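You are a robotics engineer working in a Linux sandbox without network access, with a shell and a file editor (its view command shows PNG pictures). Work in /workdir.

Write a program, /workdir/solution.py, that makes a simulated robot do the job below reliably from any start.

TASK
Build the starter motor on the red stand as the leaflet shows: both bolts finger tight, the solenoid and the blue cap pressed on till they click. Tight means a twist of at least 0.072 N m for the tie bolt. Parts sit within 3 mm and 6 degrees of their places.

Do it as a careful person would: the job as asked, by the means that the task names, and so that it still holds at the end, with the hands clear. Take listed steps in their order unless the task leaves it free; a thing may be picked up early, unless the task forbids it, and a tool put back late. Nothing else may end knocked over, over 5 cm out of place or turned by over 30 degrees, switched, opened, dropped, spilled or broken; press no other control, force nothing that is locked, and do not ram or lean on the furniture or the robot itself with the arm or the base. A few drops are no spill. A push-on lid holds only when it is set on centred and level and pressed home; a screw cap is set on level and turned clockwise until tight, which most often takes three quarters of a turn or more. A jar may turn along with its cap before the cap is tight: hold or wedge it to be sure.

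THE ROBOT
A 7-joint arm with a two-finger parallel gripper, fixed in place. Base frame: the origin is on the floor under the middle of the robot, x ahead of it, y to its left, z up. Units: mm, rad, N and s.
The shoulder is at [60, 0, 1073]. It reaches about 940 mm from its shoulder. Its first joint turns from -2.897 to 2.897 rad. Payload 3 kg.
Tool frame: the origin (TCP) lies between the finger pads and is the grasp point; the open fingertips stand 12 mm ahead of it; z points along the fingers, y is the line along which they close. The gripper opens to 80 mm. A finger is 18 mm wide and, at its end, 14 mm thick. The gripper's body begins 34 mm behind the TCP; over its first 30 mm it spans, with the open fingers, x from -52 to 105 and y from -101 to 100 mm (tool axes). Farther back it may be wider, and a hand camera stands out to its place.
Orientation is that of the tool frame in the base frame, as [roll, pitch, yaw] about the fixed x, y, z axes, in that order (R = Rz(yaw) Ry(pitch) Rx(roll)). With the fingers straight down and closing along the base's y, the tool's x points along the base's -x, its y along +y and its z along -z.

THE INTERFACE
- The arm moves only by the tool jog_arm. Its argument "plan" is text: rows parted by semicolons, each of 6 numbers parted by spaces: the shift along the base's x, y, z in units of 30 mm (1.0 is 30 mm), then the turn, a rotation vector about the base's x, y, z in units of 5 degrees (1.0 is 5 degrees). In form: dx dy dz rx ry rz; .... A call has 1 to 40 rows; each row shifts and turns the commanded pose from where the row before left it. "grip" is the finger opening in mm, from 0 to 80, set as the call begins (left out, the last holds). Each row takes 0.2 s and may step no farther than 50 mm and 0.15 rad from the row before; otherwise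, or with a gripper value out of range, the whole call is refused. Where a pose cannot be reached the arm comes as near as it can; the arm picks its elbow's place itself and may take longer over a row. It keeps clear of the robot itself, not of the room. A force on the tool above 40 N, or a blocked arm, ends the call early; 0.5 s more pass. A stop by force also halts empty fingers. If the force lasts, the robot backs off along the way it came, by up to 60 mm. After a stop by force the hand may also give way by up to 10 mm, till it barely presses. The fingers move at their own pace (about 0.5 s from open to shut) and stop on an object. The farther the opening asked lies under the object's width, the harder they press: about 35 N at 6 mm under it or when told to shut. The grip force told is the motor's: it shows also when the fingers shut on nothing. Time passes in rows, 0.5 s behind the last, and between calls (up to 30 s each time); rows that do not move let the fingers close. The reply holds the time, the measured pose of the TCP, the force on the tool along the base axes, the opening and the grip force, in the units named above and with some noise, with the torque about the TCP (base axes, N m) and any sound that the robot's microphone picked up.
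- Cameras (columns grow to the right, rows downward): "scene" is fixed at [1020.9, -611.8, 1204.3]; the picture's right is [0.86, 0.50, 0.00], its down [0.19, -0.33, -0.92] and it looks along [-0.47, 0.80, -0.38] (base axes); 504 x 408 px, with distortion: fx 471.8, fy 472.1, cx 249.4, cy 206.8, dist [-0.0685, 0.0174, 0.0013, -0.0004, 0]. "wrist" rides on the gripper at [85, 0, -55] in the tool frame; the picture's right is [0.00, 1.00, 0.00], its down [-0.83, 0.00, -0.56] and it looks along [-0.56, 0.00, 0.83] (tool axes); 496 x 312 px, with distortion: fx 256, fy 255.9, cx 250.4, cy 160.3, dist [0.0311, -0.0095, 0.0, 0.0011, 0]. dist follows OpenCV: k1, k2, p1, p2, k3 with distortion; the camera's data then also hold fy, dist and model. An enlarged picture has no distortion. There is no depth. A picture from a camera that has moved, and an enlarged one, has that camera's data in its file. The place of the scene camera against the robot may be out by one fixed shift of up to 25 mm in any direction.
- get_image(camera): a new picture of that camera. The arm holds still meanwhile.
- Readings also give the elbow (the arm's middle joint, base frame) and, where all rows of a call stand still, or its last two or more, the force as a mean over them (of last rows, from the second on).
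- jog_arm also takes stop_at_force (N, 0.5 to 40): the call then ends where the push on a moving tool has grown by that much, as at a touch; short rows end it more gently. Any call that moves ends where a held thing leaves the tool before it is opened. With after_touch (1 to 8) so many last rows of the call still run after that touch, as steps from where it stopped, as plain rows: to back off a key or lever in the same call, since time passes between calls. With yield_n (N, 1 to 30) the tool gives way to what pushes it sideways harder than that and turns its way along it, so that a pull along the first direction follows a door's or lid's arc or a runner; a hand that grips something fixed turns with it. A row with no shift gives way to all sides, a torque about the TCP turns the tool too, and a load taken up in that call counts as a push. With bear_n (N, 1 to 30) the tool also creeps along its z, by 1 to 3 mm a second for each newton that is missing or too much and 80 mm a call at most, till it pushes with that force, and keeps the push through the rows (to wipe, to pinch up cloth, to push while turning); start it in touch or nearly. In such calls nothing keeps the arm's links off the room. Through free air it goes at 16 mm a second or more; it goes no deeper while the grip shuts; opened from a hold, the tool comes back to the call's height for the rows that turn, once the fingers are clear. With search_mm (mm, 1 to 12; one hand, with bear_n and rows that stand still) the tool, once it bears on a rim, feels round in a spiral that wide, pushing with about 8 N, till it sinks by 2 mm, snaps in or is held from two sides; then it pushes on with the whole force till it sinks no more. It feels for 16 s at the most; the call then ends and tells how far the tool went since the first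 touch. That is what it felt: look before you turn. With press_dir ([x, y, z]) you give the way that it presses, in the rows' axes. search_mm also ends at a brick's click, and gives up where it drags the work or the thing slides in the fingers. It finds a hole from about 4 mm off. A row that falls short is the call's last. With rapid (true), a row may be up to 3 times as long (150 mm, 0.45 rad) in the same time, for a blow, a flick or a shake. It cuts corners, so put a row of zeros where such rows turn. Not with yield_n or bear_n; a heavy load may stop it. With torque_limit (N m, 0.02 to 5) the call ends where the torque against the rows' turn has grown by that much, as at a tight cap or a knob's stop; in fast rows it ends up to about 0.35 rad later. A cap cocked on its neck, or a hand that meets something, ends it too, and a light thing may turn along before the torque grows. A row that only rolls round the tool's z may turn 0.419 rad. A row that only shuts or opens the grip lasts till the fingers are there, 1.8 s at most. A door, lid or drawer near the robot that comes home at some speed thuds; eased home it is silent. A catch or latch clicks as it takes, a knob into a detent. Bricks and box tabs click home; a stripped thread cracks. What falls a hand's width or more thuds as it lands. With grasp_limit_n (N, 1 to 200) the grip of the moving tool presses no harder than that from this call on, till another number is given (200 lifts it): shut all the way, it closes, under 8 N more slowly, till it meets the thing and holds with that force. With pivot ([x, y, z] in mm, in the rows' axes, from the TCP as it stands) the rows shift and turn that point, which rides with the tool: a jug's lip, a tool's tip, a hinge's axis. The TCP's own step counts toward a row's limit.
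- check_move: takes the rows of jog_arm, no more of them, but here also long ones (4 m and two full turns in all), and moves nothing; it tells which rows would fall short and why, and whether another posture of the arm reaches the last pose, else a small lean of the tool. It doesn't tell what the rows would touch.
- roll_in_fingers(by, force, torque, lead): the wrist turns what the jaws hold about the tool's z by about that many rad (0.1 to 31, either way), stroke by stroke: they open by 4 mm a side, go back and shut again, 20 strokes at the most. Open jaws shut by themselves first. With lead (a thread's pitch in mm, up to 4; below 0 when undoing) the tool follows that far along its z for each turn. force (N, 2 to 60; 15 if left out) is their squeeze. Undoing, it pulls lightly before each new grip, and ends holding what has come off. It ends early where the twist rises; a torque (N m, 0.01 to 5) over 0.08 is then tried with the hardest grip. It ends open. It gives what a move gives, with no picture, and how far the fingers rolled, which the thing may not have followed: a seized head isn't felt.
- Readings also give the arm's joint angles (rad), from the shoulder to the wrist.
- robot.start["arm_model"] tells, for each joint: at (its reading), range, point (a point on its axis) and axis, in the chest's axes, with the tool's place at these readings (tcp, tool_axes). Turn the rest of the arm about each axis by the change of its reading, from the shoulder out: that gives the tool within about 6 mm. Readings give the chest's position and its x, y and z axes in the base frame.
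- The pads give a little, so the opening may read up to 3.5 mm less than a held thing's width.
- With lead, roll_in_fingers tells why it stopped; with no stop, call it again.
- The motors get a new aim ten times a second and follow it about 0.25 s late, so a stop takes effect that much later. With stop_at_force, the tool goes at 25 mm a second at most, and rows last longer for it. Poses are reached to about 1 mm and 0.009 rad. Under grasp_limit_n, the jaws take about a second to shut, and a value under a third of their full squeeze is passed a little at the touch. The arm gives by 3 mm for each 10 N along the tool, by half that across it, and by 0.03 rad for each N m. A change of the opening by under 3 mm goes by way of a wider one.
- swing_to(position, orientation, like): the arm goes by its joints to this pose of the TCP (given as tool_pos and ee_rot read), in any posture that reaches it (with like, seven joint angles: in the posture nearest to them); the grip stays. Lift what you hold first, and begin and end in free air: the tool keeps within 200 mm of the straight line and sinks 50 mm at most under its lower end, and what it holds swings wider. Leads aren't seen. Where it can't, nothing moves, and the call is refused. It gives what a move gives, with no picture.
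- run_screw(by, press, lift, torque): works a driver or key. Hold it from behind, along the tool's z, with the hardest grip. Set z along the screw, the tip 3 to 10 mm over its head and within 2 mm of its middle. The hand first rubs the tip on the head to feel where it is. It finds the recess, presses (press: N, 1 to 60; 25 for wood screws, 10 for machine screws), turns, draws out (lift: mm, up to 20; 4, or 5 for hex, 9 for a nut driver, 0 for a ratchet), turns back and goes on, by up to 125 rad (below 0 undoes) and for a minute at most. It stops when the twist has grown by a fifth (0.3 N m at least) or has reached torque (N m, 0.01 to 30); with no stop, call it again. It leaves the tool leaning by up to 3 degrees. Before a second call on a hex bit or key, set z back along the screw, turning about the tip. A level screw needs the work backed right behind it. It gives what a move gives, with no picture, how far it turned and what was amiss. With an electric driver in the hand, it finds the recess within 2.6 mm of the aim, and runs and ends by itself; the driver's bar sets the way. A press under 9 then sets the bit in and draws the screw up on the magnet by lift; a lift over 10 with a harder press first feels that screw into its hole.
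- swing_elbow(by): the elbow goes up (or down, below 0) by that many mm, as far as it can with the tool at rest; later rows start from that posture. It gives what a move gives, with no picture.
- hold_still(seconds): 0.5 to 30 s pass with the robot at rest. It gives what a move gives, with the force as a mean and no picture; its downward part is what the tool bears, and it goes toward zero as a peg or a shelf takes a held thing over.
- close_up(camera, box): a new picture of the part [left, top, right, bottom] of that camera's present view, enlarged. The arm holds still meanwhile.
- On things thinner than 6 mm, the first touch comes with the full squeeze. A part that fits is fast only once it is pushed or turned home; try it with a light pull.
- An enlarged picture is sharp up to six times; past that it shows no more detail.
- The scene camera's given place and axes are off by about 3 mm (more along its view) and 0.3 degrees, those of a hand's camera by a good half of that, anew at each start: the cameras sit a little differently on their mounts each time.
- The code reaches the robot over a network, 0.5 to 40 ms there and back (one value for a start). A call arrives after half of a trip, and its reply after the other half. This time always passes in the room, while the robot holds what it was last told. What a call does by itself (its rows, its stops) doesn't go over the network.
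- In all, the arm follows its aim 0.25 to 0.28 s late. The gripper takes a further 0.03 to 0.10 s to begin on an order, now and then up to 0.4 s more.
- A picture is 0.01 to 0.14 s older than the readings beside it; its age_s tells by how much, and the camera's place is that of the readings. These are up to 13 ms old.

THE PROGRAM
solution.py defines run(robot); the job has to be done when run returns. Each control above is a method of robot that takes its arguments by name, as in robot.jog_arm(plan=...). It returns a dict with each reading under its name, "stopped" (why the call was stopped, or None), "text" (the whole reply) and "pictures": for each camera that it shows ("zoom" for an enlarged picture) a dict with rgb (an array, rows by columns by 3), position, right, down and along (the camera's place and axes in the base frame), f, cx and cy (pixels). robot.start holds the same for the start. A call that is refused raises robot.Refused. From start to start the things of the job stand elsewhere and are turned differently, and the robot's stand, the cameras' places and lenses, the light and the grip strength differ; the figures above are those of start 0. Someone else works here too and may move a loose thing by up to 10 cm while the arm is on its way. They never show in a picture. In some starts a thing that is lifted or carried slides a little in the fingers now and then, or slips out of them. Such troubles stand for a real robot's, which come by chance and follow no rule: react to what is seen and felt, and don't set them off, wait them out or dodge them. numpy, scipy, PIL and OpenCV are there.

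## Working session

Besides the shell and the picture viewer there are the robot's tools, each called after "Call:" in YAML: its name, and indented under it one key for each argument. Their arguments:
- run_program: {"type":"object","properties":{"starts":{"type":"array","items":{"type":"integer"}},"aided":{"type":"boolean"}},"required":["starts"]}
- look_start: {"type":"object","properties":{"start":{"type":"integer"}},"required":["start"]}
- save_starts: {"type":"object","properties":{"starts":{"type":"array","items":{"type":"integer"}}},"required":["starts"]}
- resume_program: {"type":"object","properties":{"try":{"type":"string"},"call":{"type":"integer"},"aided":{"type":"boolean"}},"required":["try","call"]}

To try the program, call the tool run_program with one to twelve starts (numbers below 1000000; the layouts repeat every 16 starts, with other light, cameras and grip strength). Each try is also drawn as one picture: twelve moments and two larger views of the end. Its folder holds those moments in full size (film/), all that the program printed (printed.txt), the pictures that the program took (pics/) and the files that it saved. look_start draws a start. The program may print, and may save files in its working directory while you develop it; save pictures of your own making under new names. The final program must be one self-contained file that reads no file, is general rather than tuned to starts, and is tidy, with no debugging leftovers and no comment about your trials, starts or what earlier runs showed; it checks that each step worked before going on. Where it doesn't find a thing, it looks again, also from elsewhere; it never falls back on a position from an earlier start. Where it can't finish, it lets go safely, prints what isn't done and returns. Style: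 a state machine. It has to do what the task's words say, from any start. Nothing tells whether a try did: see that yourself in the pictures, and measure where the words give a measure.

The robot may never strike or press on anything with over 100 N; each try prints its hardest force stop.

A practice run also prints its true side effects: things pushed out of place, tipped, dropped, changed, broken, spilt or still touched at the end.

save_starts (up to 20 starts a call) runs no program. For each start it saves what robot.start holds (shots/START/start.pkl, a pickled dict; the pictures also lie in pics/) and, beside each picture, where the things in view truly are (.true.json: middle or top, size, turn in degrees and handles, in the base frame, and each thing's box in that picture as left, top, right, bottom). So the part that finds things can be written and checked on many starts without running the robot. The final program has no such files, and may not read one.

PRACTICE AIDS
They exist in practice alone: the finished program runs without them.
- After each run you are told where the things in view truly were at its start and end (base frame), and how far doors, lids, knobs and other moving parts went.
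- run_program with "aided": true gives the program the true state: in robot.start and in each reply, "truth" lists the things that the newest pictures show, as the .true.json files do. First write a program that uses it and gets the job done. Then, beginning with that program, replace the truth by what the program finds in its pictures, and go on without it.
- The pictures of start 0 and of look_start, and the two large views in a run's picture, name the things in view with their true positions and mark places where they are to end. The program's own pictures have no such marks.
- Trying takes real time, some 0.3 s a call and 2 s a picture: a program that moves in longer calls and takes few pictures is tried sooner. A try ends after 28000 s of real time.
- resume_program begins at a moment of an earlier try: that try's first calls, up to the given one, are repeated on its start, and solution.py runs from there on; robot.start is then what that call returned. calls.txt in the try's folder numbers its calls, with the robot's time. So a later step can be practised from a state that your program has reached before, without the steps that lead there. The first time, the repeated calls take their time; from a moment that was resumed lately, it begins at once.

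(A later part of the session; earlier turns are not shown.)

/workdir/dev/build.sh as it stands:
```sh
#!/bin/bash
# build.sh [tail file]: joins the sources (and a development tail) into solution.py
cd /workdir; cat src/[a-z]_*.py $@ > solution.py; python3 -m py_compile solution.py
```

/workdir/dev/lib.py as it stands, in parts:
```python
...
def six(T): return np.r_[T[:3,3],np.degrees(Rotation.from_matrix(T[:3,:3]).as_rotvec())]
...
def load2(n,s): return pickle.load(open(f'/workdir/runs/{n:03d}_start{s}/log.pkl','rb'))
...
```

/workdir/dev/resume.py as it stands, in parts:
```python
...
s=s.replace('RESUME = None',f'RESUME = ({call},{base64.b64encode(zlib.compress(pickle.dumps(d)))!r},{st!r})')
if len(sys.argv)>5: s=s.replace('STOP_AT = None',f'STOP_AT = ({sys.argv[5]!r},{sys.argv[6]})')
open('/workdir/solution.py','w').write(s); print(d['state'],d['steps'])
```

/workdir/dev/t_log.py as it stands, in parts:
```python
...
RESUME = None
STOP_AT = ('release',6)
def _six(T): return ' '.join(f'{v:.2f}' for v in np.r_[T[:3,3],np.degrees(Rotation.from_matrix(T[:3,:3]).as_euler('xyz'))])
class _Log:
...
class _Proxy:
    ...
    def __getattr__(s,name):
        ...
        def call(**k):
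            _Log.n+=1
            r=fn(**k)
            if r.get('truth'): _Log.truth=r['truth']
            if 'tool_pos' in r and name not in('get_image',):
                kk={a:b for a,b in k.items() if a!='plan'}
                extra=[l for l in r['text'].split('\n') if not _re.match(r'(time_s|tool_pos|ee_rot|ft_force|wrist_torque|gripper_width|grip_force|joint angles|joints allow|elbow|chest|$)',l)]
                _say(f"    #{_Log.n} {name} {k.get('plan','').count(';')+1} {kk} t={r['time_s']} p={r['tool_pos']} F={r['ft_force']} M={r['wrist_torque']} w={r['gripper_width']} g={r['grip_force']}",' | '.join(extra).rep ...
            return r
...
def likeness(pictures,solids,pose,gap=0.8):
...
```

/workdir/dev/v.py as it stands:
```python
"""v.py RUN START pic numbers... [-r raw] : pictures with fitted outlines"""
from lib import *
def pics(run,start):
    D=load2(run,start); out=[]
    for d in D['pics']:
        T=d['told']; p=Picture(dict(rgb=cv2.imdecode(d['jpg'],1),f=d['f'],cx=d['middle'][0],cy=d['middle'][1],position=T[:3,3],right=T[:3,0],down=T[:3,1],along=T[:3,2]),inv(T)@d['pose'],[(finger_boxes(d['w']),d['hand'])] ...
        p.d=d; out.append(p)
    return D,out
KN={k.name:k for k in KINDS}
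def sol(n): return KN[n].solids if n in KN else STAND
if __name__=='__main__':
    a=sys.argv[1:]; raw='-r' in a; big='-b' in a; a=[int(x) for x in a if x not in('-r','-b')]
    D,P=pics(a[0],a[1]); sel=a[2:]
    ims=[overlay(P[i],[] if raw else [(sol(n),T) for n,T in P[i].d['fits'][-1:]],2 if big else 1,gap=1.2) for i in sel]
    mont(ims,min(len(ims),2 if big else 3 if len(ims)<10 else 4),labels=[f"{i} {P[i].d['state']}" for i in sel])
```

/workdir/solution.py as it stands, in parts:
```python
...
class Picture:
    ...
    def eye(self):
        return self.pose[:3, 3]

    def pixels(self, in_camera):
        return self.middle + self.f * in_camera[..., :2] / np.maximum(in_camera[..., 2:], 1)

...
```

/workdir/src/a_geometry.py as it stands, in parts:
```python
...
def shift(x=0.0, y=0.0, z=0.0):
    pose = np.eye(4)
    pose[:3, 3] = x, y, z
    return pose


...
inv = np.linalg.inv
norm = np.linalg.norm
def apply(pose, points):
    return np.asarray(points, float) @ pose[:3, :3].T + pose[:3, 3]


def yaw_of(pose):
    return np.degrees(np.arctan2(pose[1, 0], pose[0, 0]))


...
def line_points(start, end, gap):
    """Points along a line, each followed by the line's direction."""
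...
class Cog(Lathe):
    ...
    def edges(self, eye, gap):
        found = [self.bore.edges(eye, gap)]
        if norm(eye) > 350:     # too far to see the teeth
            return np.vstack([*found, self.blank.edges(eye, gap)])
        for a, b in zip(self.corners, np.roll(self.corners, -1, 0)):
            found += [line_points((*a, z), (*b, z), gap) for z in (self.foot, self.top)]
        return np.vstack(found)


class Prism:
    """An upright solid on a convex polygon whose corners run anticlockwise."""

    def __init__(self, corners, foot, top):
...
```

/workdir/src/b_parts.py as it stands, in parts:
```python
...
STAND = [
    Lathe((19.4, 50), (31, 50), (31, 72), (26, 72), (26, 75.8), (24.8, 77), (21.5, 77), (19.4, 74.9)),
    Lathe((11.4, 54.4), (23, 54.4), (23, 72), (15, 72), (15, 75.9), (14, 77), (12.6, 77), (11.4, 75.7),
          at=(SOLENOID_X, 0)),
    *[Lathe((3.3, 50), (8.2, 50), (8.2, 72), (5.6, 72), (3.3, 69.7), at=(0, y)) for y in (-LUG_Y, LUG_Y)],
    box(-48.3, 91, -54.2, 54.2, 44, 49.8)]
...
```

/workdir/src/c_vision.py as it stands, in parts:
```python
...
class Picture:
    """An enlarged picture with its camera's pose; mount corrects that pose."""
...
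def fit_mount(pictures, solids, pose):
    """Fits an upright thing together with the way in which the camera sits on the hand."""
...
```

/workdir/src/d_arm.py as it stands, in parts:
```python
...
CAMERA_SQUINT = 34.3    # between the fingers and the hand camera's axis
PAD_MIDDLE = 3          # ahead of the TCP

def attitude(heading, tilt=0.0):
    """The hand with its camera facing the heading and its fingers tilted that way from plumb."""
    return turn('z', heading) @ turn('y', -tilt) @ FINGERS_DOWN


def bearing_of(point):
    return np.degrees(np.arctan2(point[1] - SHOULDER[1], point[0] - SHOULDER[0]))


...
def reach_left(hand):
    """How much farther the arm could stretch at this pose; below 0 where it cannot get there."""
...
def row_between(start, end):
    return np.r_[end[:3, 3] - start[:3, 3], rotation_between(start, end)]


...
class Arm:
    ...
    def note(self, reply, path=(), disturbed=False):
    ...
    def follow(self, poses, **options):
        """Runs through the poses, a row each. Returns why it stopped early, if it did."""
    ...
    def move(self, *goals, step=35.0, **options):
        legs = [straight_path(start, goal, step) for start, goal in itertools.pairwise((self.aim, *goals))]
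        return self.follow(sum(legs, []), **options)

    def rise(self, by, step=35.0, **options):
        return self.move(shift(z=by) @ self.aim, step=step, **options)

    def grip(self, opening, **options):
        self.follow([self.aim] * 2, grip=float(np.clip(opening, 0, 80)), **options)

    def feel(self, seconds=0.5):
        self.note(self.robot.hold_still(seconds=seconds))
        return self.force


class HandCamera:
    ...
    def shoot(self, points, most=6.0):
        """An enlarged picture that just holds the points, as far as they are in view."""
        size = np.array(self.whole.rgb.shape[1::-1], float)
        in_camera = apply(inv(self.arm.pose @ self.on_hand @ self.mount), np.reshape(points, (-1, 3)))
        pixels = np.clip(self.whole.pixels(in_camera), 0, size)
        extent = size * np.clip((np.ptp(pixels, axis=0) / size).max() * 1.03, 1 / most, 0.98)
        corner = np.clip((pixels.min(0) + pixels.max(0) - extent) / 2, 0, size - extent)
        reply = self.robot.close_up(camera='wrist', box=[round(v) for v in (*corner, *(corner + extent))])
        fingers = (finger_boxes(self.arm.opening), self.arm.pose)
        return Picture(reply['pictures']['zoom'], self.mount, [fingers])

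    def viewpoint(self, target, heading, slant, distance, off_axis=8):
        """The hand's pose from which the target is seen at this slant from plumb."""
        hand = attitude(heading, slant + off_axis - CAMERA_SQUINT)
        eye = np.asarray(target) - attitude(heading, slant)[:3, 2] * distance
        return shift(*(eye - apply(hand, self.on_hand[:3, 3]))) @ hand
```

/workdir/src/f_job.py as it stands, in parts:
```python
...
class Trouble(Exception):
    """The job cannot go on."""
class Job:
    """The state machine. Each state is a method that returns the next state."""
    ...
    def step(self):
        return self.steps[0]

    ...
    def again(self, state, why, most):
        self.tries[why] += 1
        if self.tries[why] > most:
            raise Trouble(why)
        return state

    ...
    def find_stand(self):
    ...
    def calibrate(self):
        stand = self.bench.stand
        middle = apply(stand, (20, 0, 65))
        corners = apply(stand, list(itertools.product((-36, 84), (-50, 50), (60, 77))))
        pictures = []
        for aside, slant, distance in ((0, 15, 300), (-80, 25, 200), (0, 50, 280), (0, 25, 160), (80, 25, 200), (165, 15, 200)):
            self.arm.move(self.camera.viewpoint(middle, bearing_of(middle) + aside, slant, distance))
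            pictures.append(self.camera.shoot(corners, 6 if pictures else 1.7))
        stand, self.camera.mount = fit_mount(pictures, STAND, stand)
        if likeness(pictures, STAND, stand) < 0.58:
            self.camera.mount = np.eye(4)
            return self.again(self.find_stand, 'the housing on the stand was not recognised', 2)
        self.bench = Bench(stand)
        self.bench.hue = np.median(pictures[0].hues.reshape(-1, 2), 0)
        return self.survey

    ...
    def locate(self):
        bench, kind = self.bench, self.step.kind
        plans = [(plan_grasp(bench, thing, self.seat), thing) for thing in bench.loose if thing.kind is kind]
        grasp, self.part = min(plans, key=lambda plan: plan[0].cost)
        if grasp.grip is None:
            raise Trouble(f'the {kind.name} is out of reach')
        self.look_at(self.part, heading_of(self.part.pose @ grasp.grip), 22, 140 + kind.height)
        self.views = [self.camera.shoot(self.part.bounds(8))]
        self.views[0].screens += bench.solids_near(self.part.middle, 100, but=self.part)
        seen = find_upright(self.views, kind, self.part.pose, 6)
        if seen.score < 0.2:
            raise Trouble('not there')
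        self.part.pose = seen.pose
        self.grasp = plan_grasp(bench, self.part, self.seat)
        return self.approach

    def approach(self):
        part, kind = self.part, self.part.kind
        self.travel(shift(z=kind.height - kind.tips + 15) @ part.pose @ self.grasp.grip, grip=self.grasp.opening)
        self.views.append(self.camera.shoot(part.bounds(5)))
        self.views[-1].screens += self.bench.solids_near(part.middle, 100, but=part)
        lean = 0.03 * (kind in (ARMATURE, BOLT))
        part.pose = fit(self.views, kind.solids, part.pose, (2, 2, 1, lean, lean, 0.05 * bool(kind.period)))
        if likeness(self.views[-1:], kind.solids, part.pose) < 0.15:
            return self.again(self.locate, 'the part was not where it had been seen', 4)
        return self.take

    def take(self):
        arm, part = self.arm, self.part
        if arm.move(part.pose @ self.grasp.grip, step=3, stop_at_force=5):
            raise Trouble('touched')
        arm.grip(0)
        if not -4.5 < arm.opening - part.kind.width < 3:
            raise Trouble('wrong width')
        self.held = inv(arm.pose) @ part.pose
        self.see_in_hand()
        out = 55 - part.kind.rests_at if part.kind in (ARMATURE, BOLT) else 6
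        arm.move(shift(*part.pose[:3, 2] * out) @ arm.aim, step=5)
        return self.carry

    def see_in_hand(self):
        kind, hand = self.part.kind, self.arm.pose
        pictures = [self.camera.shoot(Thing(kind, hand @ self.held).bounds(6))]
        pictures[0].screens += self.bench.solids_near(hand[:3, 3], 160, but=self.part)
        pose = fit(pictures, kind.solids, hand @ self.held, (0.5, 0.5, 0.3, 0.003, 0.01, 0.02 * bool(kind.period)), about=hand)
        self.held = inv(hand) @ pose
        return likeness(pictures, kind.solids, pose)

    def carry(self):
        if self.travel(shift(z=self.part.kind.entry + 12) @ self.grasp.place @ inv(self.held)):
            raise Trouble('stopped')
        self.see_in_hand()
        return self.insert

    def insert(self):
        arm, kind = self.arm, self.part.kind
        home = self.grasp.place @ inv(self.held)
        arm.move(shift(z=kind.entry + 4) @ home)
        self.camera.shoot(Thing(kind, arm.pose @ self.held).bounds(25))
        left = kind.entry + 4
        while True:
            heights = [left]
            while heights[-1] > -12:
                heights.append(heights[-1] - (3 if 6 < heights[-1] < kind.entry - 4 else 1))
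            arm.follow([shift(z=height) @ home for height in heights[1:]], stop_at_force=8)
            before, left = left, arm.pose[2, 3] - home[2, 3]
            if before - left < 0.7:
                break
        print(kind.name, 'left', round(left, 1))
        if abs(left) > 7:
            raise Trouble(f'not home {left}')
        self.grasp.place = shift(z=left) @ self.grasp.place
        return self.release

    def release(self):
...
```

View /workdir/runs/011_start3/film.png

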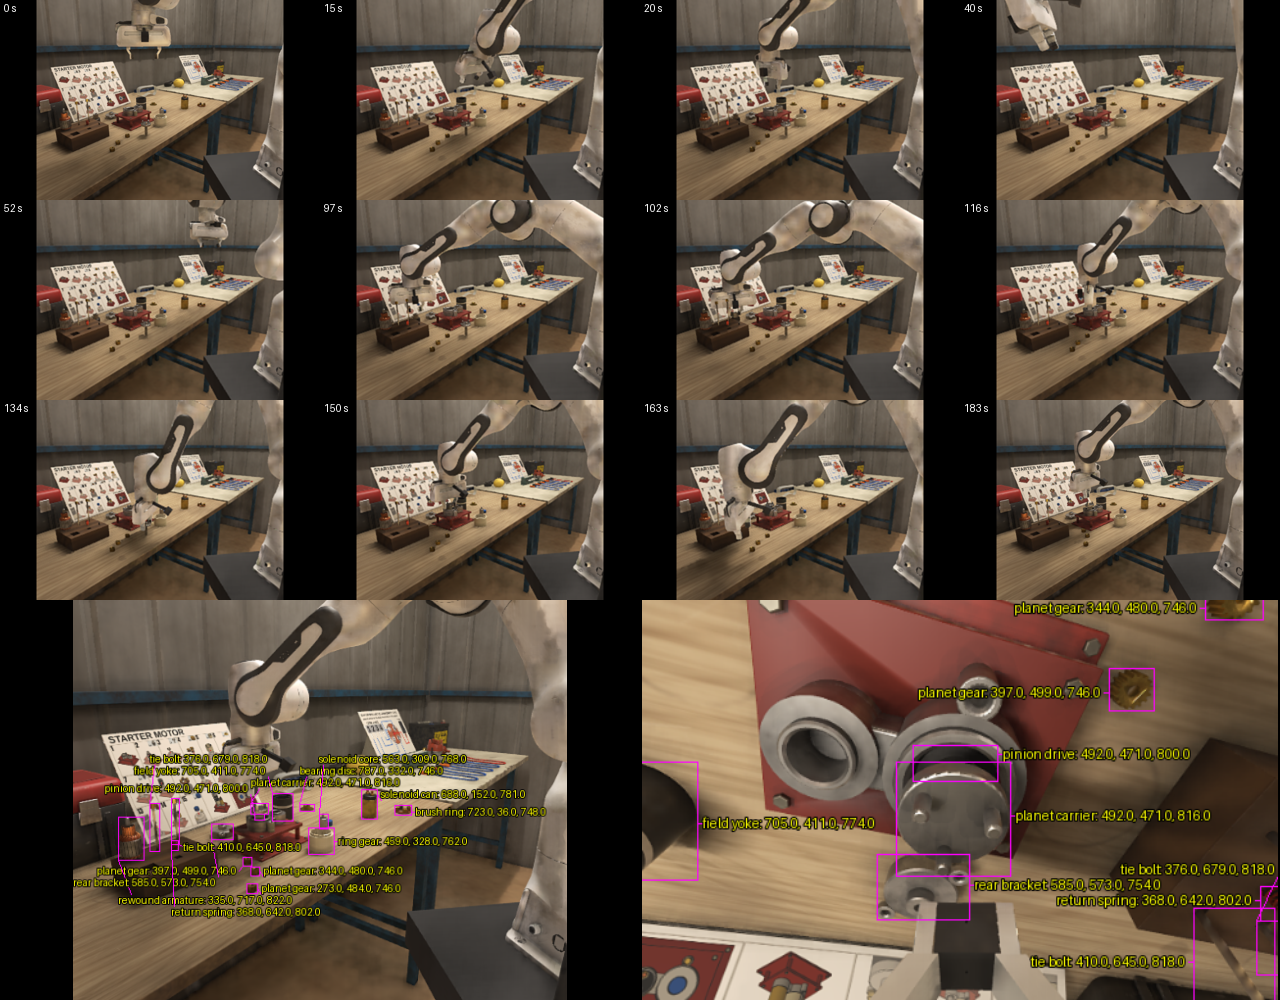

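```bash
cd /workdir; cat > dev/t_settle.py <<'E'
import pickle
def run(robot):
    j=Job(robot); j.find_stand(); arm,cam=j.arm,j.camera
    stand=j.bench.stand
    middle = apply(stand, (20, 0, 65))
    corners = apply(stand, list(itertools.product((-36, 84), (-50, 50), (60, 77))))
    L=[]; cu=robot.close_up; raw=[]
    class R:
        def close_up(s,**k):
            r=cu(**k); raw.append(dict(r['pictures']['zoom'],hand=arm.pose,w=arm.opening)); return r
    cam.robot=R()
    for aside, slant, distance in ((0, 15, 300), (-80, 25, 200), (0, 50, 280), (0,60,170),(0, 25, 160),(0,10,150), (80, 25, 200), (165, 15, 200),(165,50,170)):
        g=cam.viewpoint(middle, bearing_of(middle) + aside, slant, distance)
        if reach_left(g)<0: continue
        arm.move(g); e=[]; P=[]
        for k in range(3):
            e.append(row_between(g,arm.pose)); P.append(cam.shoot(corners))
            if k<2: arm.feel()
        L.append((e,P))
    S,M=fit_mount([l[1][2] for l in L],STAND,stand); touch=[]
    for h in (0,40):
        g=shift(*apply(S,(0,0,77+12+15)))@attitude(yaw_of(S)+90+h+90)
        arm.move(shift(z=40)@g,g,grip=36)
        arm.rise(-10,5); arm.rise(-10,1,stop_at_force=4); touch.append((arm.pose[2,3],arm.feel()[2],arm.pose[2,3])); arm.rise(15)
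    print(np.round(touch,2).tolist())
    pickle.dump(dict(raw=raw,e=[l[0] for l in L],S=stand),open('log.pkl','wb'))
E
dev/build.sh dev/t_settle.py
```

```text
(no output)
```

Call:
run_program:
  starts: [3,4,5,8]

```text
start 3: the program ran to its end; ended at 77 s after 69 calls; force stops 0; side effects: none; picture: runs/012_start3/film.png
truly, at the start (base frame, mm): pinion drive middle [481.0, 631.0, 770.0], turned 116.0 degrees; planet carrier middle [353.0, 402.0, 772.0], turned 96.0 degrees; planet gear middle [288.0, 515.0, 746.0], turned 59.0 degrees; planet gear middle [344.0, 480.0, 746.0], turned -13.0 degrees; planet gear middle [238.0, 531.0, 746.0], turned 47.0 degrees; ring gear middle [459.0, 328.0, 762.0], turned 19.0 degrees; bearing disc middle [787.0, 332.0, 746.0], turned 79.0 degrees; rewound armature middle [335.0, 717.0, 822.0], turned -45.0 degrees; field yoke middle [705.0, 411.0, 774.0], turned 107.0 degrees; brush ring middle [723.0, 36.0, 748.0], turned 132.0 degrees; rear bracket middle [585.0, 573.0, 754.0], turned -86.0 degrees; solenoid core middle [563.0, 309.0, 768.0], turned -146.0 degrees; return spring middle [368.0, 642.0, 802.0], turned -33.0 degrees; tie bolt middle [376.0, 679.0, 818.0], turned -45.0 degrees; tie bolt middle [410.0, 645.0, 818.0], turned -45.0 degrees; solenoid can middle [688.0, 152.0, 781.0], turned 114.0 degrees
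truly, at the end (base frame, mm): pinion drive middle [481.0, 631.0, 770.0], turned 116.0 degrees; planet carrier middle [353.0, 402.0, 772.0], turned 96.0 degrees; planet gear middle [288.0, 515.0, 746.0], turned 59.0 degrees; planet gear middle [344.0, 480.0, 746.0], turned -13.0 degrees; planet gear middle [238.0, 531.0, 746.0], turned 47.0 degrees; ring gear middle [459.0, 328.0, 762.0], turned 19.0 degrees; bearing disc middle [787.0, 332.0, 746.0], turned 79.0 degrees; rewound armature middle [335.0, 717.0, 822.0], turned -45.0 degrees; field yoke middle [705.0, 411.0, 774.0], turned 107.0 degrees; brush ring middle [723.0, 36.0, 748.0], turned 132.0 degrees; rear bracket middle [585.0, 573.0, 754.0], turned -86.0 degrees; solenoid core middle [563.0, 309.0, 768.0], turned -146.0 degrees; return spring middle [368.0, 642.0, 802.0], turned -33.0 degrees; tie bolt middle [376.0, 679.0, 818.0], turned -45.0 degrees; tie bolt middle [410.0, 645.0, 818.0], turned -45.0 degrees; solenoid can middle [688.0, 152.0, 781.0], turned 114.0 degrees
[[829.2, -1.0, 829.2], [829.4, 0.0, 829.4]]

start 4: the program ran to its end; ended at 77 s after 69 calls; force stops 0; side effects: none; picture: runs/012_start4/film.png
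truly, at the start (base frame, mm): pinion drive middle [279.0, 438.0, 770.0], turned 33.0 degrees; planet carrier middle [109.0, 668.0, 772.0], turned -124.0 degrees; planet gear middle [192.0, 336.0, 746.0], turned 162.0 degrees; planet gear middle [457.0, 586.0, 746.0], turned 75.0 degrees; planet gear middle [242.0, 394.0, 746.0], turned 163.0 degrees; ring gear middle [555.0, 389.0, 762.0], turned 144.0 degrees; bearing disc middle [485.0, 235.0, 746.0], turned 152.0 degrees; rewound armature middle [229.0, 682.0, 822.0], turned -45.0 degrees; field yoke middle [519.0, 477.0, 774.0], turned -45.0 degrees; brush ring middle [626.0, 46.0, 748.0], turned 52.0 degrees; rear bracket middle [320.0, 257.0, 754.0], turned -49.0 degrees; solenoid core middle [522.0, 309.0, 768.0], turned 20.0 degrees; return spring middle [255.0, 595.0, 802.0], turned -68.0 degrees; tie bolt middle [270.0, 643.0, 818.0], turned -45.0 degrees; tie bolt middle [303.0, 610.0, 818.0], turned -45.0 degrees; solenoid can middle [516.0, 112.0, 781.0], turned -178.0 degrees
truly, at the end (base frame, mm): pinion drive middle [279.0, 438.0, 770.0], turned 33.0 degrees; planet carrier middle [109.0, 668.0, 772.0], turned -124.0 degrees; planet gear middle [192.0, 336.0, 746.0], turned 162.0 degrees; planet gear middle [457.0, 586.0, 746.0], turned 75.0 degrees; planet gear middle [242.0, 394.0, 746.0], turned 163.0 degrees; ring gear middle [555.0, 389.0, 762.0], turned 144.0 degrees; bearing disc middle [485.0, 235.0, 746.0], turned 152.0 degrees; rewound armature middle [229.0, 682.0, 822.0], turned -45.0 degrees; field yoke middle [519.0, 477.0, 774.0], turned -45.0 degrees; brush ring middle [626.0, 46.0, 748.0], turned 52.0 degrees; rear bracket middle [320.0, 257.0, 754.0], turned -49.0 degrees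; solenoid core middle [522.0, 309.0, 768.0], turned 20.0 degrees; return spring middle [255.0, 595.0, 802.0], turned -68.0 degrees; tie bolt middle [270.0, 643.0, 818.0], turned -45.0 degrees; tie bolt middle [303.0, 610.0, 818.0], turned -45.0 degrees; solenoid can middle [516.0, 112.0, 781.0], turned -178.0 degrees
[[829.4, 0.6, 829.2], [829.1, 0.4, 829.1]]

start 5: the program ran to its end; ended at 77 s after 69 calls; force stops 0; side effects: none; picture: runs/012_start5/film.png
truly, at the start (base frame, mm): pinion drive middle [492.0, 548.0, 770.0], turned -24.0 degrees; planet carrier middle [424.0, 611.0, 772.0], turned -52.0 degrees; planet gear middle [201.0, 415.0, 746.0], turned 132.0 degrees; planet gear middle [205.0, 520.0, 746.0], turned -41.0 degrees; planet gear middle [348.0, 730.0, 746.0], turned 37.0 degrees; ring gear middle [296.0, 314.0, 762.0], turned 138.0 degrees; bearing disc middle [540.0, 34.0, 746.0], turned 113.0 degrees; rewound armature middle [264.0, 646.0, 822.0], turned -45.0 degrees; field yoke middle [810.0, 342.0, 774.0], turned -63.0 degrees; brush ring middle [786.0, 146.0, 748.0], turned -16.0 degrees; rear bracket middle [551.0, 271.0, 754.0], turned 137.0 degrees; solenoid core middle [418.0, 244.0, 768.0], turned 153.0 degrees; return spring middle [287.0, 530.0, 802.0], turned -34.0 degrees; tie bolt middle [305.0, 608.0, 818.0], turned -45.0 degrees; tie bolt middle [339.0, 574.0, 818.0], turned -45.0 degrees; solenoid can middle [656.0, 43.0, 781.0], turned 100.0 degrees
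truly, at the end (base frame, mm): pinion drive middle [492.0, 548.0, 770.0], turned -24.0 degrees; planet carrier middle [424.0, 611.0, 772.0], turned -52.0 degrees; planet gear middle [201.0, 415.0, 746.0], turned 132.0 degrees; planet gear middle [205.0, 520.0, 746.0], turned -41.0 degrees; ring gear middle [296.0, 314.0, 762.0], turned 138.0 degrees; bearing disc middle [540.0, 34.0, 746.0], turned 113.0 degrees; rewound armature middle [264.0, 646.0, 822.0], turned -45.0 degrees; field yoke middle [810.0, 342.0, 774.0], turned -63.0 degrees; brush ring middle [786.0, 146.0, 748.0], turned -16.0 degrees; rear bracket middle [551.0, 271.0, 754.0], turned 137.0 degrees; solenoid core middle [418.0, 244.0, 768.0], turned 153.0 degrees; return spring middle [287.0, 530.0, 802.0], turned -34.0 degrees; tie bolt middle [305.0, 608.0, 818.0], turned -45.0 degrees; tie bolt middle [339.0, 574.0, 818.0], turned -45.0 degrees; solenoid can middle [656.0, 43.0, 781.0], turned 100.0 degrees; dust cap middle [462.0, 104.0, 747.0], turned 38.0 degrees
[[829.5, 0.2, 829.5], [829.3, 0.6, 829.3]]

start 8: the program ran to its end; ended at 78 s after 69 calls; force stops 0; side effects: none; picture: runs/012_start8/film.png
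truly, at the start (base frame, mm): pinion drive middle [142.0, 587.0, 770.0], turned -55.0 degrees; planet carrier middle [191.0, 519.0, 772.0], turned -180.0 degrees; planet gear middle [27.0, 607.0, 746.0], turned 88.0 degrees; planet gear middle [159.0, 779.0, 746.0], turned 6.0 degrees; planet gear middle [80.0, 610.0, 746.0], turned 119.0 degrees; ring gear middle [264.0, 429.0, 762.0], turned -102.0 degrees; bearing disc middle [532.0, 404.0, 746.0], turned 50.0 degrees; rewound armature middle [229.0, 752.0, 822.0], turned -45.0 degrees; field yoke middle [640.0, 422.0, 774.0], turned 35.0 degrees; brush ring middle [612.0, 192.0, 748.0], turned -175.0 degrees; rear bracket middle [480.0, 593.0, 754.0], turned -179.0 degrees; solenoid core middle [534.0, 225.0, 768.0], turned 92.0 degrees; return spring middle [255.0, 681.0, 802.0], turned -53.0 degrees; tie bolt middle [269.0, 714.0, 818.0], turned -45.0 degrees; tie bolt middle [303.0, 680.0, 818.0], turned -45.0 degrees; solenoid can middle [697.0, 319.0, 781.0], turned 108.0 degrees
truly, at the end (base frame, mm): pinion drive middle [142.0, 587.0, 770.0], turned -55.0 degrees; planet carrier middle [191.0, 519.0, 772.0], turned -180.0 degrees; planet gear middle [27.0, 607.0, 746.0], turned 88.0 degrees; planet gear middle [80.0, 610.0, 746.0], turned 119.0 degrees; ring gear middle [264.0, 429.0, 762.0], turned -102.0 degrees; bearing disc middle [532.0, 404.0, 746.0], turned 50.0 degrees; rewound armature middle [229.0, 752.0, 822.0], turned -45.0 degrees; field yoke middle [640.0, 422.0, 774.0], turned 35.0 degrees; brush ring middle [612.0, 192.0, 748.0], turned -175.0 degrees; rear bracket middle [480.0, 593.0, 754.0], turned -179.0 degrees; solenoid core middle [534.0, 225.0, 768.0], turned 92.0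 degrees; return spring middle [255.0, 681.0, 802.0], turned -53.0 degrees; tie bolt middle [269.0, 714.0, 818.0], turned -45.0 degrees; tie bolt middle [303.0, 680.0, 818.0], turned -45.0 degrees; solenoid can middle [697.0, 319.0, 781.0], turned 108.0 degrees; dust cap middle [578.0, 325.0, 747.0], turned -167.0 degrees
[[829.3, 0.0, 829.4], [829.4, -0.4, 829.4]]
```

```bash
cd /workdir/dev; cat > t1.py <<'E'
from v import *
for s in (3,4,5,8):
    D=load2(12,s); e=np.array(D['e']); e[...,3:]*=57.3
    if s==3: print(e[:4].reshape(4,-1)); print({k:v for k,v in D['raw'][0].items() if k not in('rgb','hand')})
    print(s,'age',[r.get('age_s') for r in D['raw'][:4]],'rms 0-2',np.sqrt(((e[:,0]-e[:,2])**2).mean(0)),'1-2',np.sqrt(((e[:,1]-e[:,2])**2).mean(0)))
    for k in range(3):
        P=[Picture(p) for p in D['raw'][k::3]]; S,M=fit_mount(P,STAND,D['S']); print('  ',k,six(S),six(M),likeness(P,STAND,S).round(3))
E
python3 t1.py
```

```text
[[ 0.32 -0.31  0.61 -0.18  0.13  0.27  0.02 -0.31  0.71 -0.1   0.05  0.27  0.02 -0.31  0.71 -0.1   0.05  0.27]
 [ 0.13 -0.   -0.62 -0.12 -0.24 -0.13  0.43 -0.1  -0.32 -0.08 -0.27 -0.13  0.33 -0.1  -0.32 -0.12 -0.24 -0.02]
 [ 0.52  0.96  0.33  0.03 -0.08 -0.04  0.82  0.86  0.43  0.03  0.   -0.13  0.72  0.96  0.43  0.03  0.   -0.13]
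 [-0.77  0.16  0.27 -0.09  0.33  0.15 -0.27 -0.34 -0.13  0.01  0.36  0.16 -0.27 -0.34 -0.03  0.01  0.36  0.16]]
{'position': array([ 449.6,  401. , 1095.4]), 'right': array([-0.72,  0.69,  0.  ]), 'down': array([0.64, 0.67, 0.39]), 'along': array([ 0.27,  0.28, -0.92]), 'f': 843.2, 'cx': 254.3, 'cy': 274.8, 'age_s': 0.12, 'w': 80.0}
3 age [0.12, 0.107, 0.116, 0.122] rms 0-2 [0.25 0.22 0.19 0.06 0.06 0.06] 1-2 [0.05 0.03 0.06 0.02 0.01 0.04]
   0 [490.8  469.99 739.9   -0.     0.   -44.94] [-0.7  -0.99  3.05 -0.08 -0.14 -0.13] 0.741
   1 [490.63 470.05 739.67  -0.     0.   -44.93] [-0.64 -1.24  3.26 -0.09 -0.14 -0.14] 0.748
   2 [490.63 470.04 739.59  -0.     0.   -44.91] [-0.64 -1.24  3.34 -0.08 -0.14 -0.15] 0.748
4 age [0.081, 0.106, 0.098, 0.085] rms 0-2 [0.14 0.1  0.11 0.05 0.08 0.05] 1-2 [0.   0.   0.05 0.   0.   0.  ]
   0 [384.68 435.12 739.39   0.     0.   -44.94] [-0.43  2.33 -0.28  0.03  0.08 -0.08] 0.717
   1 [384.73 435.03 739.69   0.     0.   -45.03] [ 0.03  2.58 -0.44  0.08 -0.08 -0.08] 0.731
   2 [384.73 435.03 739.73   0.     0.   -45.03] [ 0.05  2.6  -0.45  0.08 -0.08 -0.07] 0.731
5 age [0.04, 0.04, 0.041, 0.049] rms 0-2 [0.11 0.14 0.11 0.06 0.05 0.05] 1-2 [0.03 0.03 0.06 0.03 0.03 0.  ]
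   0 [421.51 399.21 740.13  -0.     0.   -44.93] [ 0.68  0.07  2.25 -0.    0.14 -0.11] 0.756
   1 [421.48 399.27 740.11  -0.    -0.   -44.96] [ 0.81  0.21  2.31  0.04  0.11 -0.08] 0.759
   2 [421.47 399.27 740.16  -0.    -0.   -44.95] [ 0.83  0.19  2.27  0.03  0.11 -0.09] 0.759
8 age [0.093, 0.083, 0.096, 0.105] rms 0-2 [0.21 0.21 0.43 0.1  0.07 0.09] 1-2 [0.05 0.05 0.06 0.03 0.02 0.  ]
   0 [385.22 504.8  739.89  -0.    -0.   -45.09] [ 1.08 -0.07  0.71  0.06 -0.41 -0.11] 0.681
   1 [385.23 504.89 739.71   0.     0.   -44.97] [ 0.   -0.43  0.91  0.01 -0.11 -0.06] 0.735
   2 [385.23 504.89 739.75   0.     0.   -44.93] [-0.02 -0.43  0.87  0.01 -0.09 -0.08] 0.734
```

```bash
cd /workdir/dev; cat > t1.py <<'E'
from v import *
for s in (3,4,5,8):
    D=load2(12,s)
    for sub in ((0,1,2,4,6,7),(0,1,3,4,6,7),(0,1,2,3,5,6,7),range(9)):
        P=[Picture(D['raw'][3*i+1]) for i in sub]; S,M=fit_mount(P,STAND,D['S']); print(s,len(sub),six(S),six(M),likeness(P,STAND,S).round(3))
E
python3 t1.py
```

```text
3 6 [490.7  470.08 739.54  -0.     0.   -45.  ] [-0.31 -1.24  3.42 -0.08 -0.22 -0.12] 0.769
3 6 [490.68 470.1  739.61  -0.     0.   -45.04] [-0.47 -1.23  3.38 -0.08 -0.18 -0.07] 0.75
3 7 [490.62 470.14 739.62   0.     0.   -44.99] [-0.74 -1.18  3.28 -0.08 -0.12 -0.07] 0.746
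3 9 [490.63 470.05 739.67  -0.     0.   -44.93] [-0.64 -1.24  3.26 -0.09 -0.14 -0.14] 0.748
4 6 [384.67 435.06 739.68  -0.     0.   -44.97] [ 0.15  2.55 -0.29  0.08 -0.08 -0.16] 0.74
4 6 [384.71 435.08 739.55  -0.     0.   -45.04] [ 0.28  2.37 -0.29  0.04 -0.13 -0.1 ] 0.731
4 7 [384.7  435.07 739.68  -0.     0.   -45.05] [ 0.15  2.57 -0.33  0.08 -0.09 -0.08] 0.737
4 9 [384.73 435.03 739.69   0.     0.   -45.03] [ 0.03  2.58 -0.44  0.08 -0.08 -0.08] 0.731
5 6 [421.5  399.21 740.29  -0.     0.   -44.98] [ 0.86  0.27  2.24  0.04  0.09 -0.07] 0.767
5 6 [421.52 399.21 740.09  -0.     0.   -45.  ] [ 0.75  0.1   2.38  0.02  0.13 -0.04] 0.761
5 7 [421.52 399.25 740.12   0.     0.   -45.04] [0.75 0.18 2.35 0.04 0.11 0.01] 0.758
5 9 [421.48 399.27 740.11  -0.    -0.   -44.96] [ 0.81  0.21  2.31  0.04  0.11 -0.08] 0.759
8 6 [385.18 504.9  739.83  -0.     0.   -44.88] [-0.08 -0.44  0.92 -0.   -0.07 -0.15] 0.742
8 6 [385.19 504.87 739.62  -0.     0.   -44.82] [-0.29 -0.54  0.96 -0.01  0.   -0.18] 0.736
8 7 [385.23 504.88 739.68   0.     0.   -44.94] [ 0.15 -0.42  1.05  0.02 -0.13 -0.11] 0.74
8 9 [385.23 504.89 739.71   0.     0.   -44.97] [ 0.   -0.43  0.91  0.01 -0.11 -0.06] 0.735
```

```bash
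cd /workdir/dev; python3 v.py 11 3 2 3 4 -b
```

```text
(no output)
```

View /workdir/tmp/m.png

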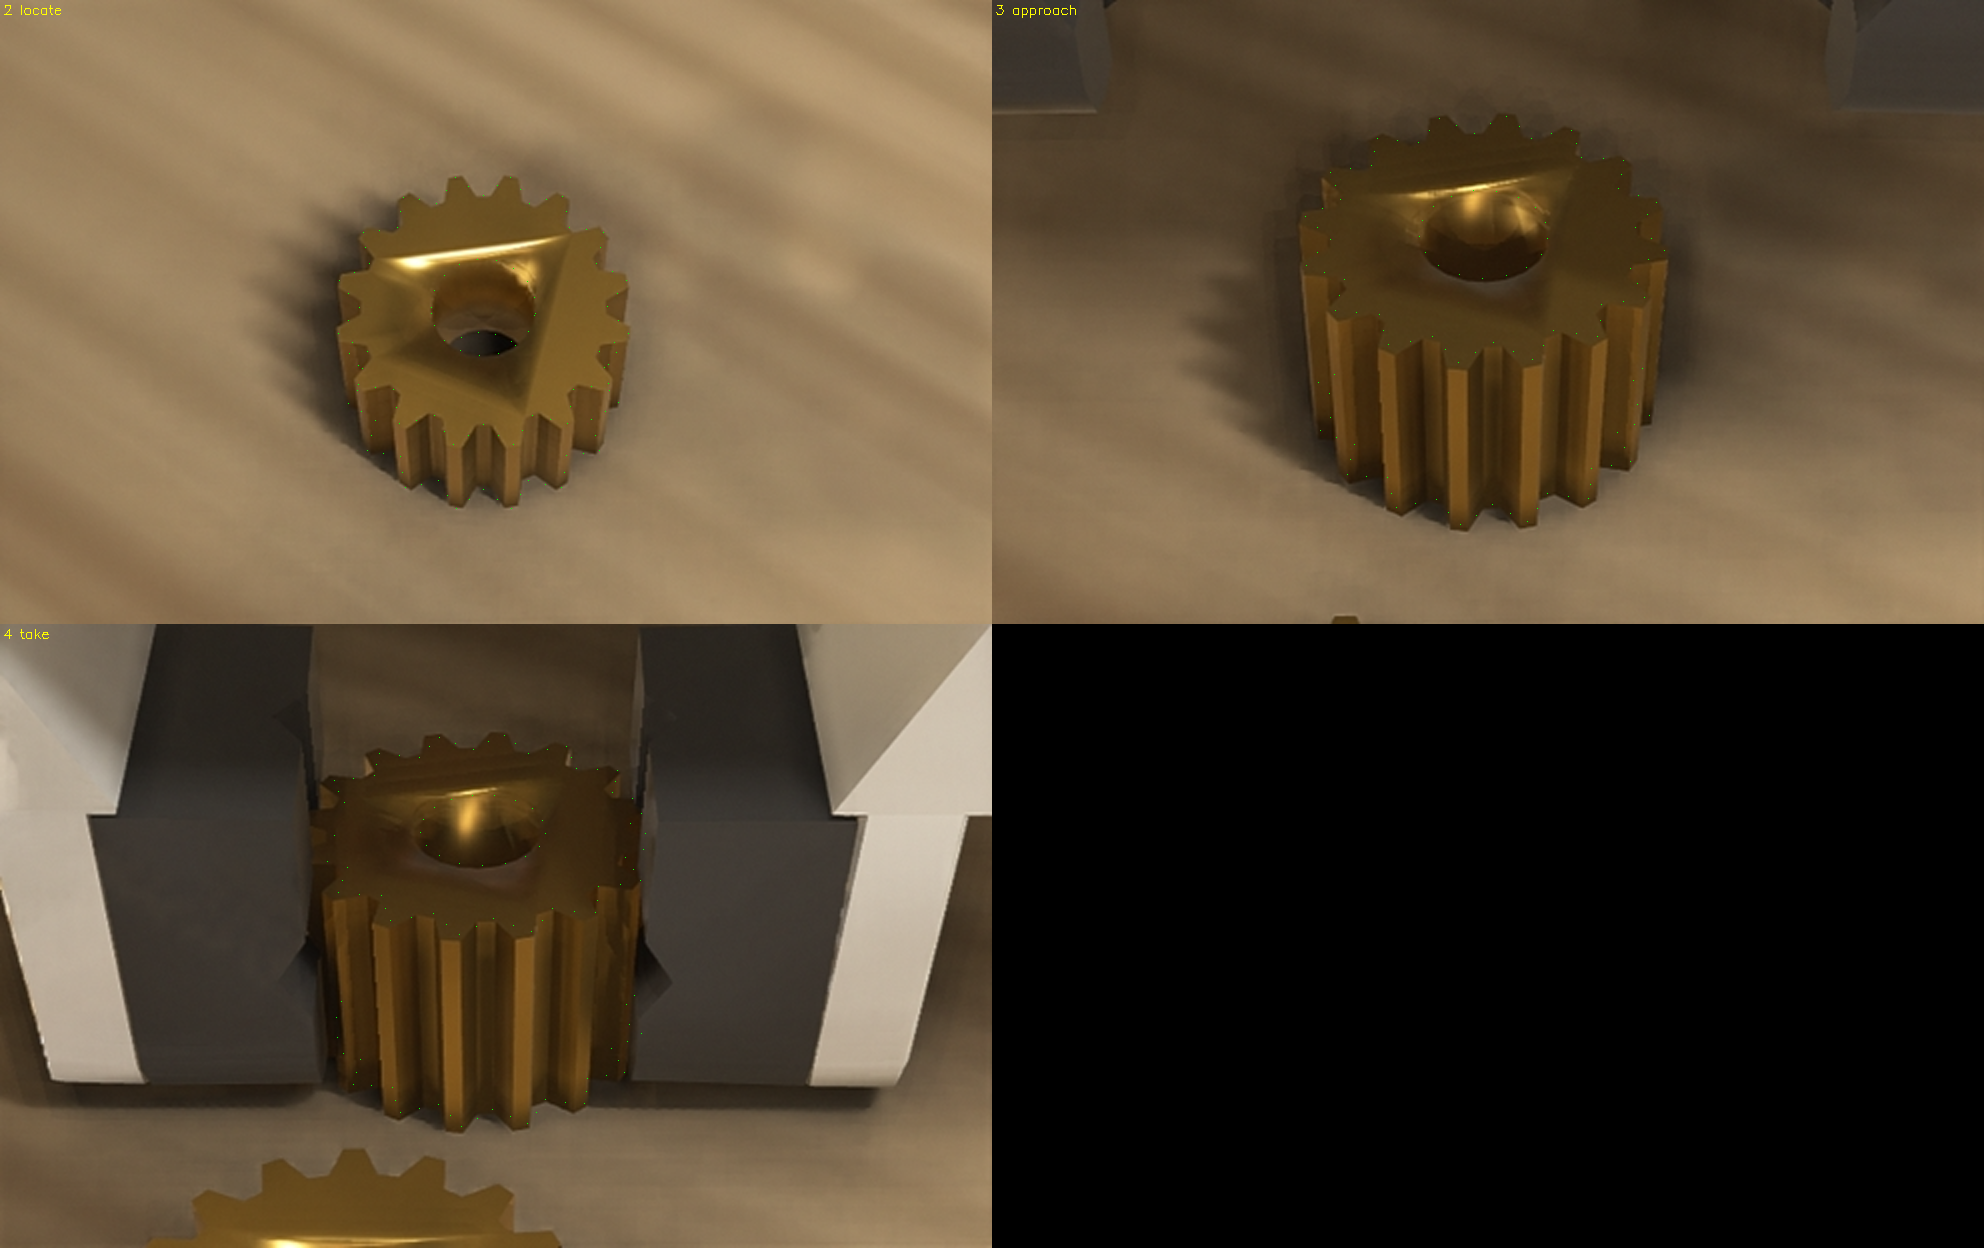

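```bash
cd /workdir/src; python3 - <<'E'
s=open('a_geometry.py').read()
s=s.replace('''            found += [line_points((*a, z), (*b, z), gap) for z in (self.foot, self.top)]
        return np.vstack(found)


class Prism''','''            found += [line_points((*a, z), (*b, z), gap) for z in (self.foot, self.top)]
            if a @ eye[:2] > 0.86 * self.radius * norm(eye[:2]):
                found.append(line_points((*a, self.foot), (*a, self.top), gap))
        return np.vstack(found)


class Prism''')
open('a_geometry.py','w').write(s)
s=open('d_arm.py').read()
s=s.replace("return self.follow(sum(legs, []), **options)","return self.follow(sum(legs, []) + [goals[-1]] * SETTLING_ROWS, **options)")
s=s.replace("PAD_MIDDLE = 3 ","SETTLING_ROWS = 3\nPAD_MIDDLE = 3 ")
s=s.replace("        pixels = np.clip(self.whole.pixels(in_camera), 0, size)\n","        pixels = np.clip(self.whole.pixels(in_camera), 0, size)\n        most = min(most, 8 * max(in_camera[:, 2].mean(), 50) / self.whole.f)\n")
open('d_arm.py','w').write(s)
s=open('f_job.py').read()
s=s.replace("((0, 15, 300), (-80, 25, 200), (0, 50, 280), (0, 25, 160), (80, 25, 200), (165, 15, 200))","((0, 15, 300), (-80, 25, 200), (0, 50, 280), (0, 60, 170), (0, 10, 150), (80, 25, 200), (165, 15, 200))")
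s=s.replace('''            raise Trouble('not there')
''','''            return self.lose
''')
s=s.replace("(2, 2, 1, lean, lean,","(2, 2, 0.2, lean, lean,")
s=s.replace('''            raise Trouble('touched')
''','''            return self.back_off
''').replace('''            raise Trouble('wrong width')
''','''            return self.back_off
''').replace('''            raise Trouble('stopped')
''','''            return self.lose
''').replace("inv(self.held)):\n            return self.lose","inv(self.held)) or self.arm.opening < 3:\n            return self.lose")
s=s.replace('''    def see_in_hand(self):''','''    def back_off(self):
        self.arm.grip(self.grasp.opening)
        self.arm.rise(30)
        return self.again(self.locate, 'the part could not be gripped', 4)

    def lose(self):
        self.held = None
        self.bench.loose.remove(self.part)
        self.arm.grip(80)
        self.tries['parts are missing'] = 0
        return self.again(self.survey, 'the part was lost', 5)

    def see_in_hand(self):''')
s=s.replace('''        self.grasp.place = shift(z=left) @ self.grasp.place
        return self.release
''','''        return {'screw': self.screw, 'press': self.press}.get(self.step.fastening, self.release)

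    def screw(self):
        arm = self.arm
        for _ in range(6):
            if arm.note(self.robot.roll_in_fingers(by=15, force=20, torque=0.08, lead=0.8), disturbed=True):
                break
        return self.release

    def press(self):
        arm = self.arm
        arm.rise(-16, step=0.6, stop_at_force=28)
        return self.release
''')
open('f_job.py','w').write(s)
s=open('../dev/t_log.py').read()
s=s.replace("STOP_AT = ('release',6)","STOP_AT = None")
s=s.replace("if 'tool_pos' in r and name not in('get_image',):","if 'tool_pos' in r and name not in('get_image',) and (_Log.state not in('survey','calibrate','find_stand') or r['stopped']):")
s=s.replace("joints allow|","joints allow|mean force|")
open('../dev/t_log.py','w').write(s)
E
cd ..; dev/build.sh dev/t_log.py; sed -i "s/^STOP_AT = None/STOP_AT = ('screw',6)/" solution.py
```

```text
(no output)
```

Call:
run_program:
  starts: [3,4]

```text
start 3: the program ran to its end; ended at 238 s after 185 calls; force stops 0; side effects: none; picture: runs/013_start3/film.png
truly, at the start (base frame, mm): pinion drive middle [481.0, 631.0, 770.0], turned 116.0 degrees; planet carrier middle [353.0, 402.0, 772.0], turned 96.0 degrees; planet gear middle [288.0, 515.0, 746.0], turned 59.0 degrees; planet gear middle [344.0, 480.0, 746.0], turned -13.0 degrees; planet gear middle [238.0, 531.0, 746.0], turned 47.0 degrees; ring gear middle [459.0, 328.0, 762.0], turned 19.0 degrees; bearing disc middle [787.0, 332.0, 746.0], turned 79.0 degrees; rewound armature middle [335.0, 717.0, 822.0], turned -45.0 degrees; field yoke middle [705.0, 411.0, 774.0], turned 107.0 degrees; brush ring middle [723.0, 36.0, 748.0], turned 132.0 degrees; rear bracket middle [585.0, 573.0, 754.0], turned -86.0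 degrees; solenoid core middle [563.0, 309.0, 768.0], turned -146.0 degrees; return spring middle [368.0, 642.0, 802.0], turned -33.0 degrees; tie bolt middle [376.0, 679.0, 818.0], turned -45.0 degrees; tie bolt middle [410.0, 645.0, 818.0], turned -45.0 degrees; solenoid can middle [688.0, 152.0, 781.0], turned 114.0 degrees
truly, at the end (base frame, mm): planet carrier middle [353.0, 402.0, 772.0], turned 96.0 degrees; planet gear middle [288.0, 515.0, 746.0], turned 59.0 degrees; planet gear middle [344.0, 480.0, 746.0], turned -13.0 degrees; planet gear middle [238.0, 531.0, 746.0], turned 47.0 degrees; ring gear middle [459.0, 328.0, 762.0], turned 19.0 degrees; bearing disc middle [787.0, 332.0, 746.0], turned 79.0 degrees; rewound armature middle [335.0, 717.0, 822.0], turned -45.0 degrees; field yoke middle [705.0, 411.0, 774.0], turned 107.0 degrees; brush ring middle [723.0, 36.0, 748.0], turned 132.0 degrees; rear bracket middle [585.0, 573.0, 754.0], turned -86.0 degrees; solenoid core middle [563.0, 309.0, 768.0], turned -146.0 degrees; return spring middle [368.0, 642.0, 802.0], turned -33.0 degrees; tie bolt middle [376.0, 679.0, 818.0], turned -45.0 degrees; tie bolt middle [410.0, 645.0, 818.0], turned -45.0 degrees; solenoid can middle [688.0, 152.0, 781.0], turned 114.0 degrees; dust cap middle [629.0, 287.0, 747.0], turned 90.0 degrees
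Not done: parts are missing

start 4: the program ran to its end; ended at 282 s after 146 calls; force stops 0; side effects: sm planet1 is still touched; picture: runs/013_start4/film.png
truly, at the start (base frame, mm): pinion drive middle [279.0, 438.0, 770.0], turned 33.0 degrees; planet carrier middle [109.0, 668.0, 772.0], turned -124.0 degrees; planet gear middle [192.0, 336.0, 746.0], turned 162.0 degrees; planet gear middle [457.0, 586.0, 746.0], turned 75.0 degrees; planet gear middle [242.0, 394.0, 746.0], turned 163.0 degrees; ring gear middle [555.0, 389.0, 762.0], turned 144.0 degrees; bearing disc middle [485.0, 235.0, 746.0], turned 152.0 degrees; rewound armature middle [229.0, 682.0, 822.0], turned -45.0 degrees; field yoke middle [519.0, 477.0, 774.0], turned -45.0 degrees; brush ring middle [626.0, 46.0, 748.0], turned 52.0 degrees; rear bracket middle [320.0, 257.0, 754.0], turned -49.0 degrees; solenoid core middle [522.0, 309.0, 768.0], turned 20.0 degrees; return spring middle [255.0, 595.0, 802.0], turned -68.0 degrees; tie bolt middle [270.0, 643.0, 818.0], turned -45.0 degrees; tie bolt middle [303.0, 610.0, 818.0], turned -45.0 degrees; solenoid can middle [516.0, 112.0, 781.0], turned -178.0 degrees
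truly, at the end (base frame, mm): pinion drive middle [385.0, 435.0, 800.0], turned 77.0 degrees; planet carrier middle [385.0, 436.0, 816.0], turned -164.0 degrees; planet gear middle [395.0, 446.0, 844.0], turned 139.0 degrees; planet gear middle [387.0, 423.0, 855.0], turned 164.0 degrees; planet gear middle [371.0, 439.0, 844.0], turned 105.0 degrees; ring gear middle [555.0, 389.0, 762.0], turned 144.0 degrees; bearing disc middle [485.0, 235.0, 746.0], turned 152.0 degrees; rewound armature middle [229.0, 682.0, 822.0], turned -45.0 degrees; field yoke middle [519.0, 477.0, 774.0], turned -45.0 degrees; brush ring middle [626.0, 46.0, 748.0], turned 52.0 degrees; rear bracket middle [320.0, 257.0, 754.0], turned -49.0 degrees; solenoid core middle [522.0, 309.0, 768.0], turned 20.0 degrees; return spring middle [255.0, 595.0, 802.0], turned -68.0 degrees; tie bolt middle [270.0, 643.0, 818.0], turned -45.0 degrees; tie bolt middle [303.0, 610.0, 818.0], turned -45.0 degrees; solenoid can middle [516.0, 112.0, 781.0], turned -178.0 degrees
pinion drive left 0.1
planet carrier left -0.3
planet gear left -0.4
planet gear left -0.7
planet gear left 10.9
Not done: not home 10.916913765199638
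```

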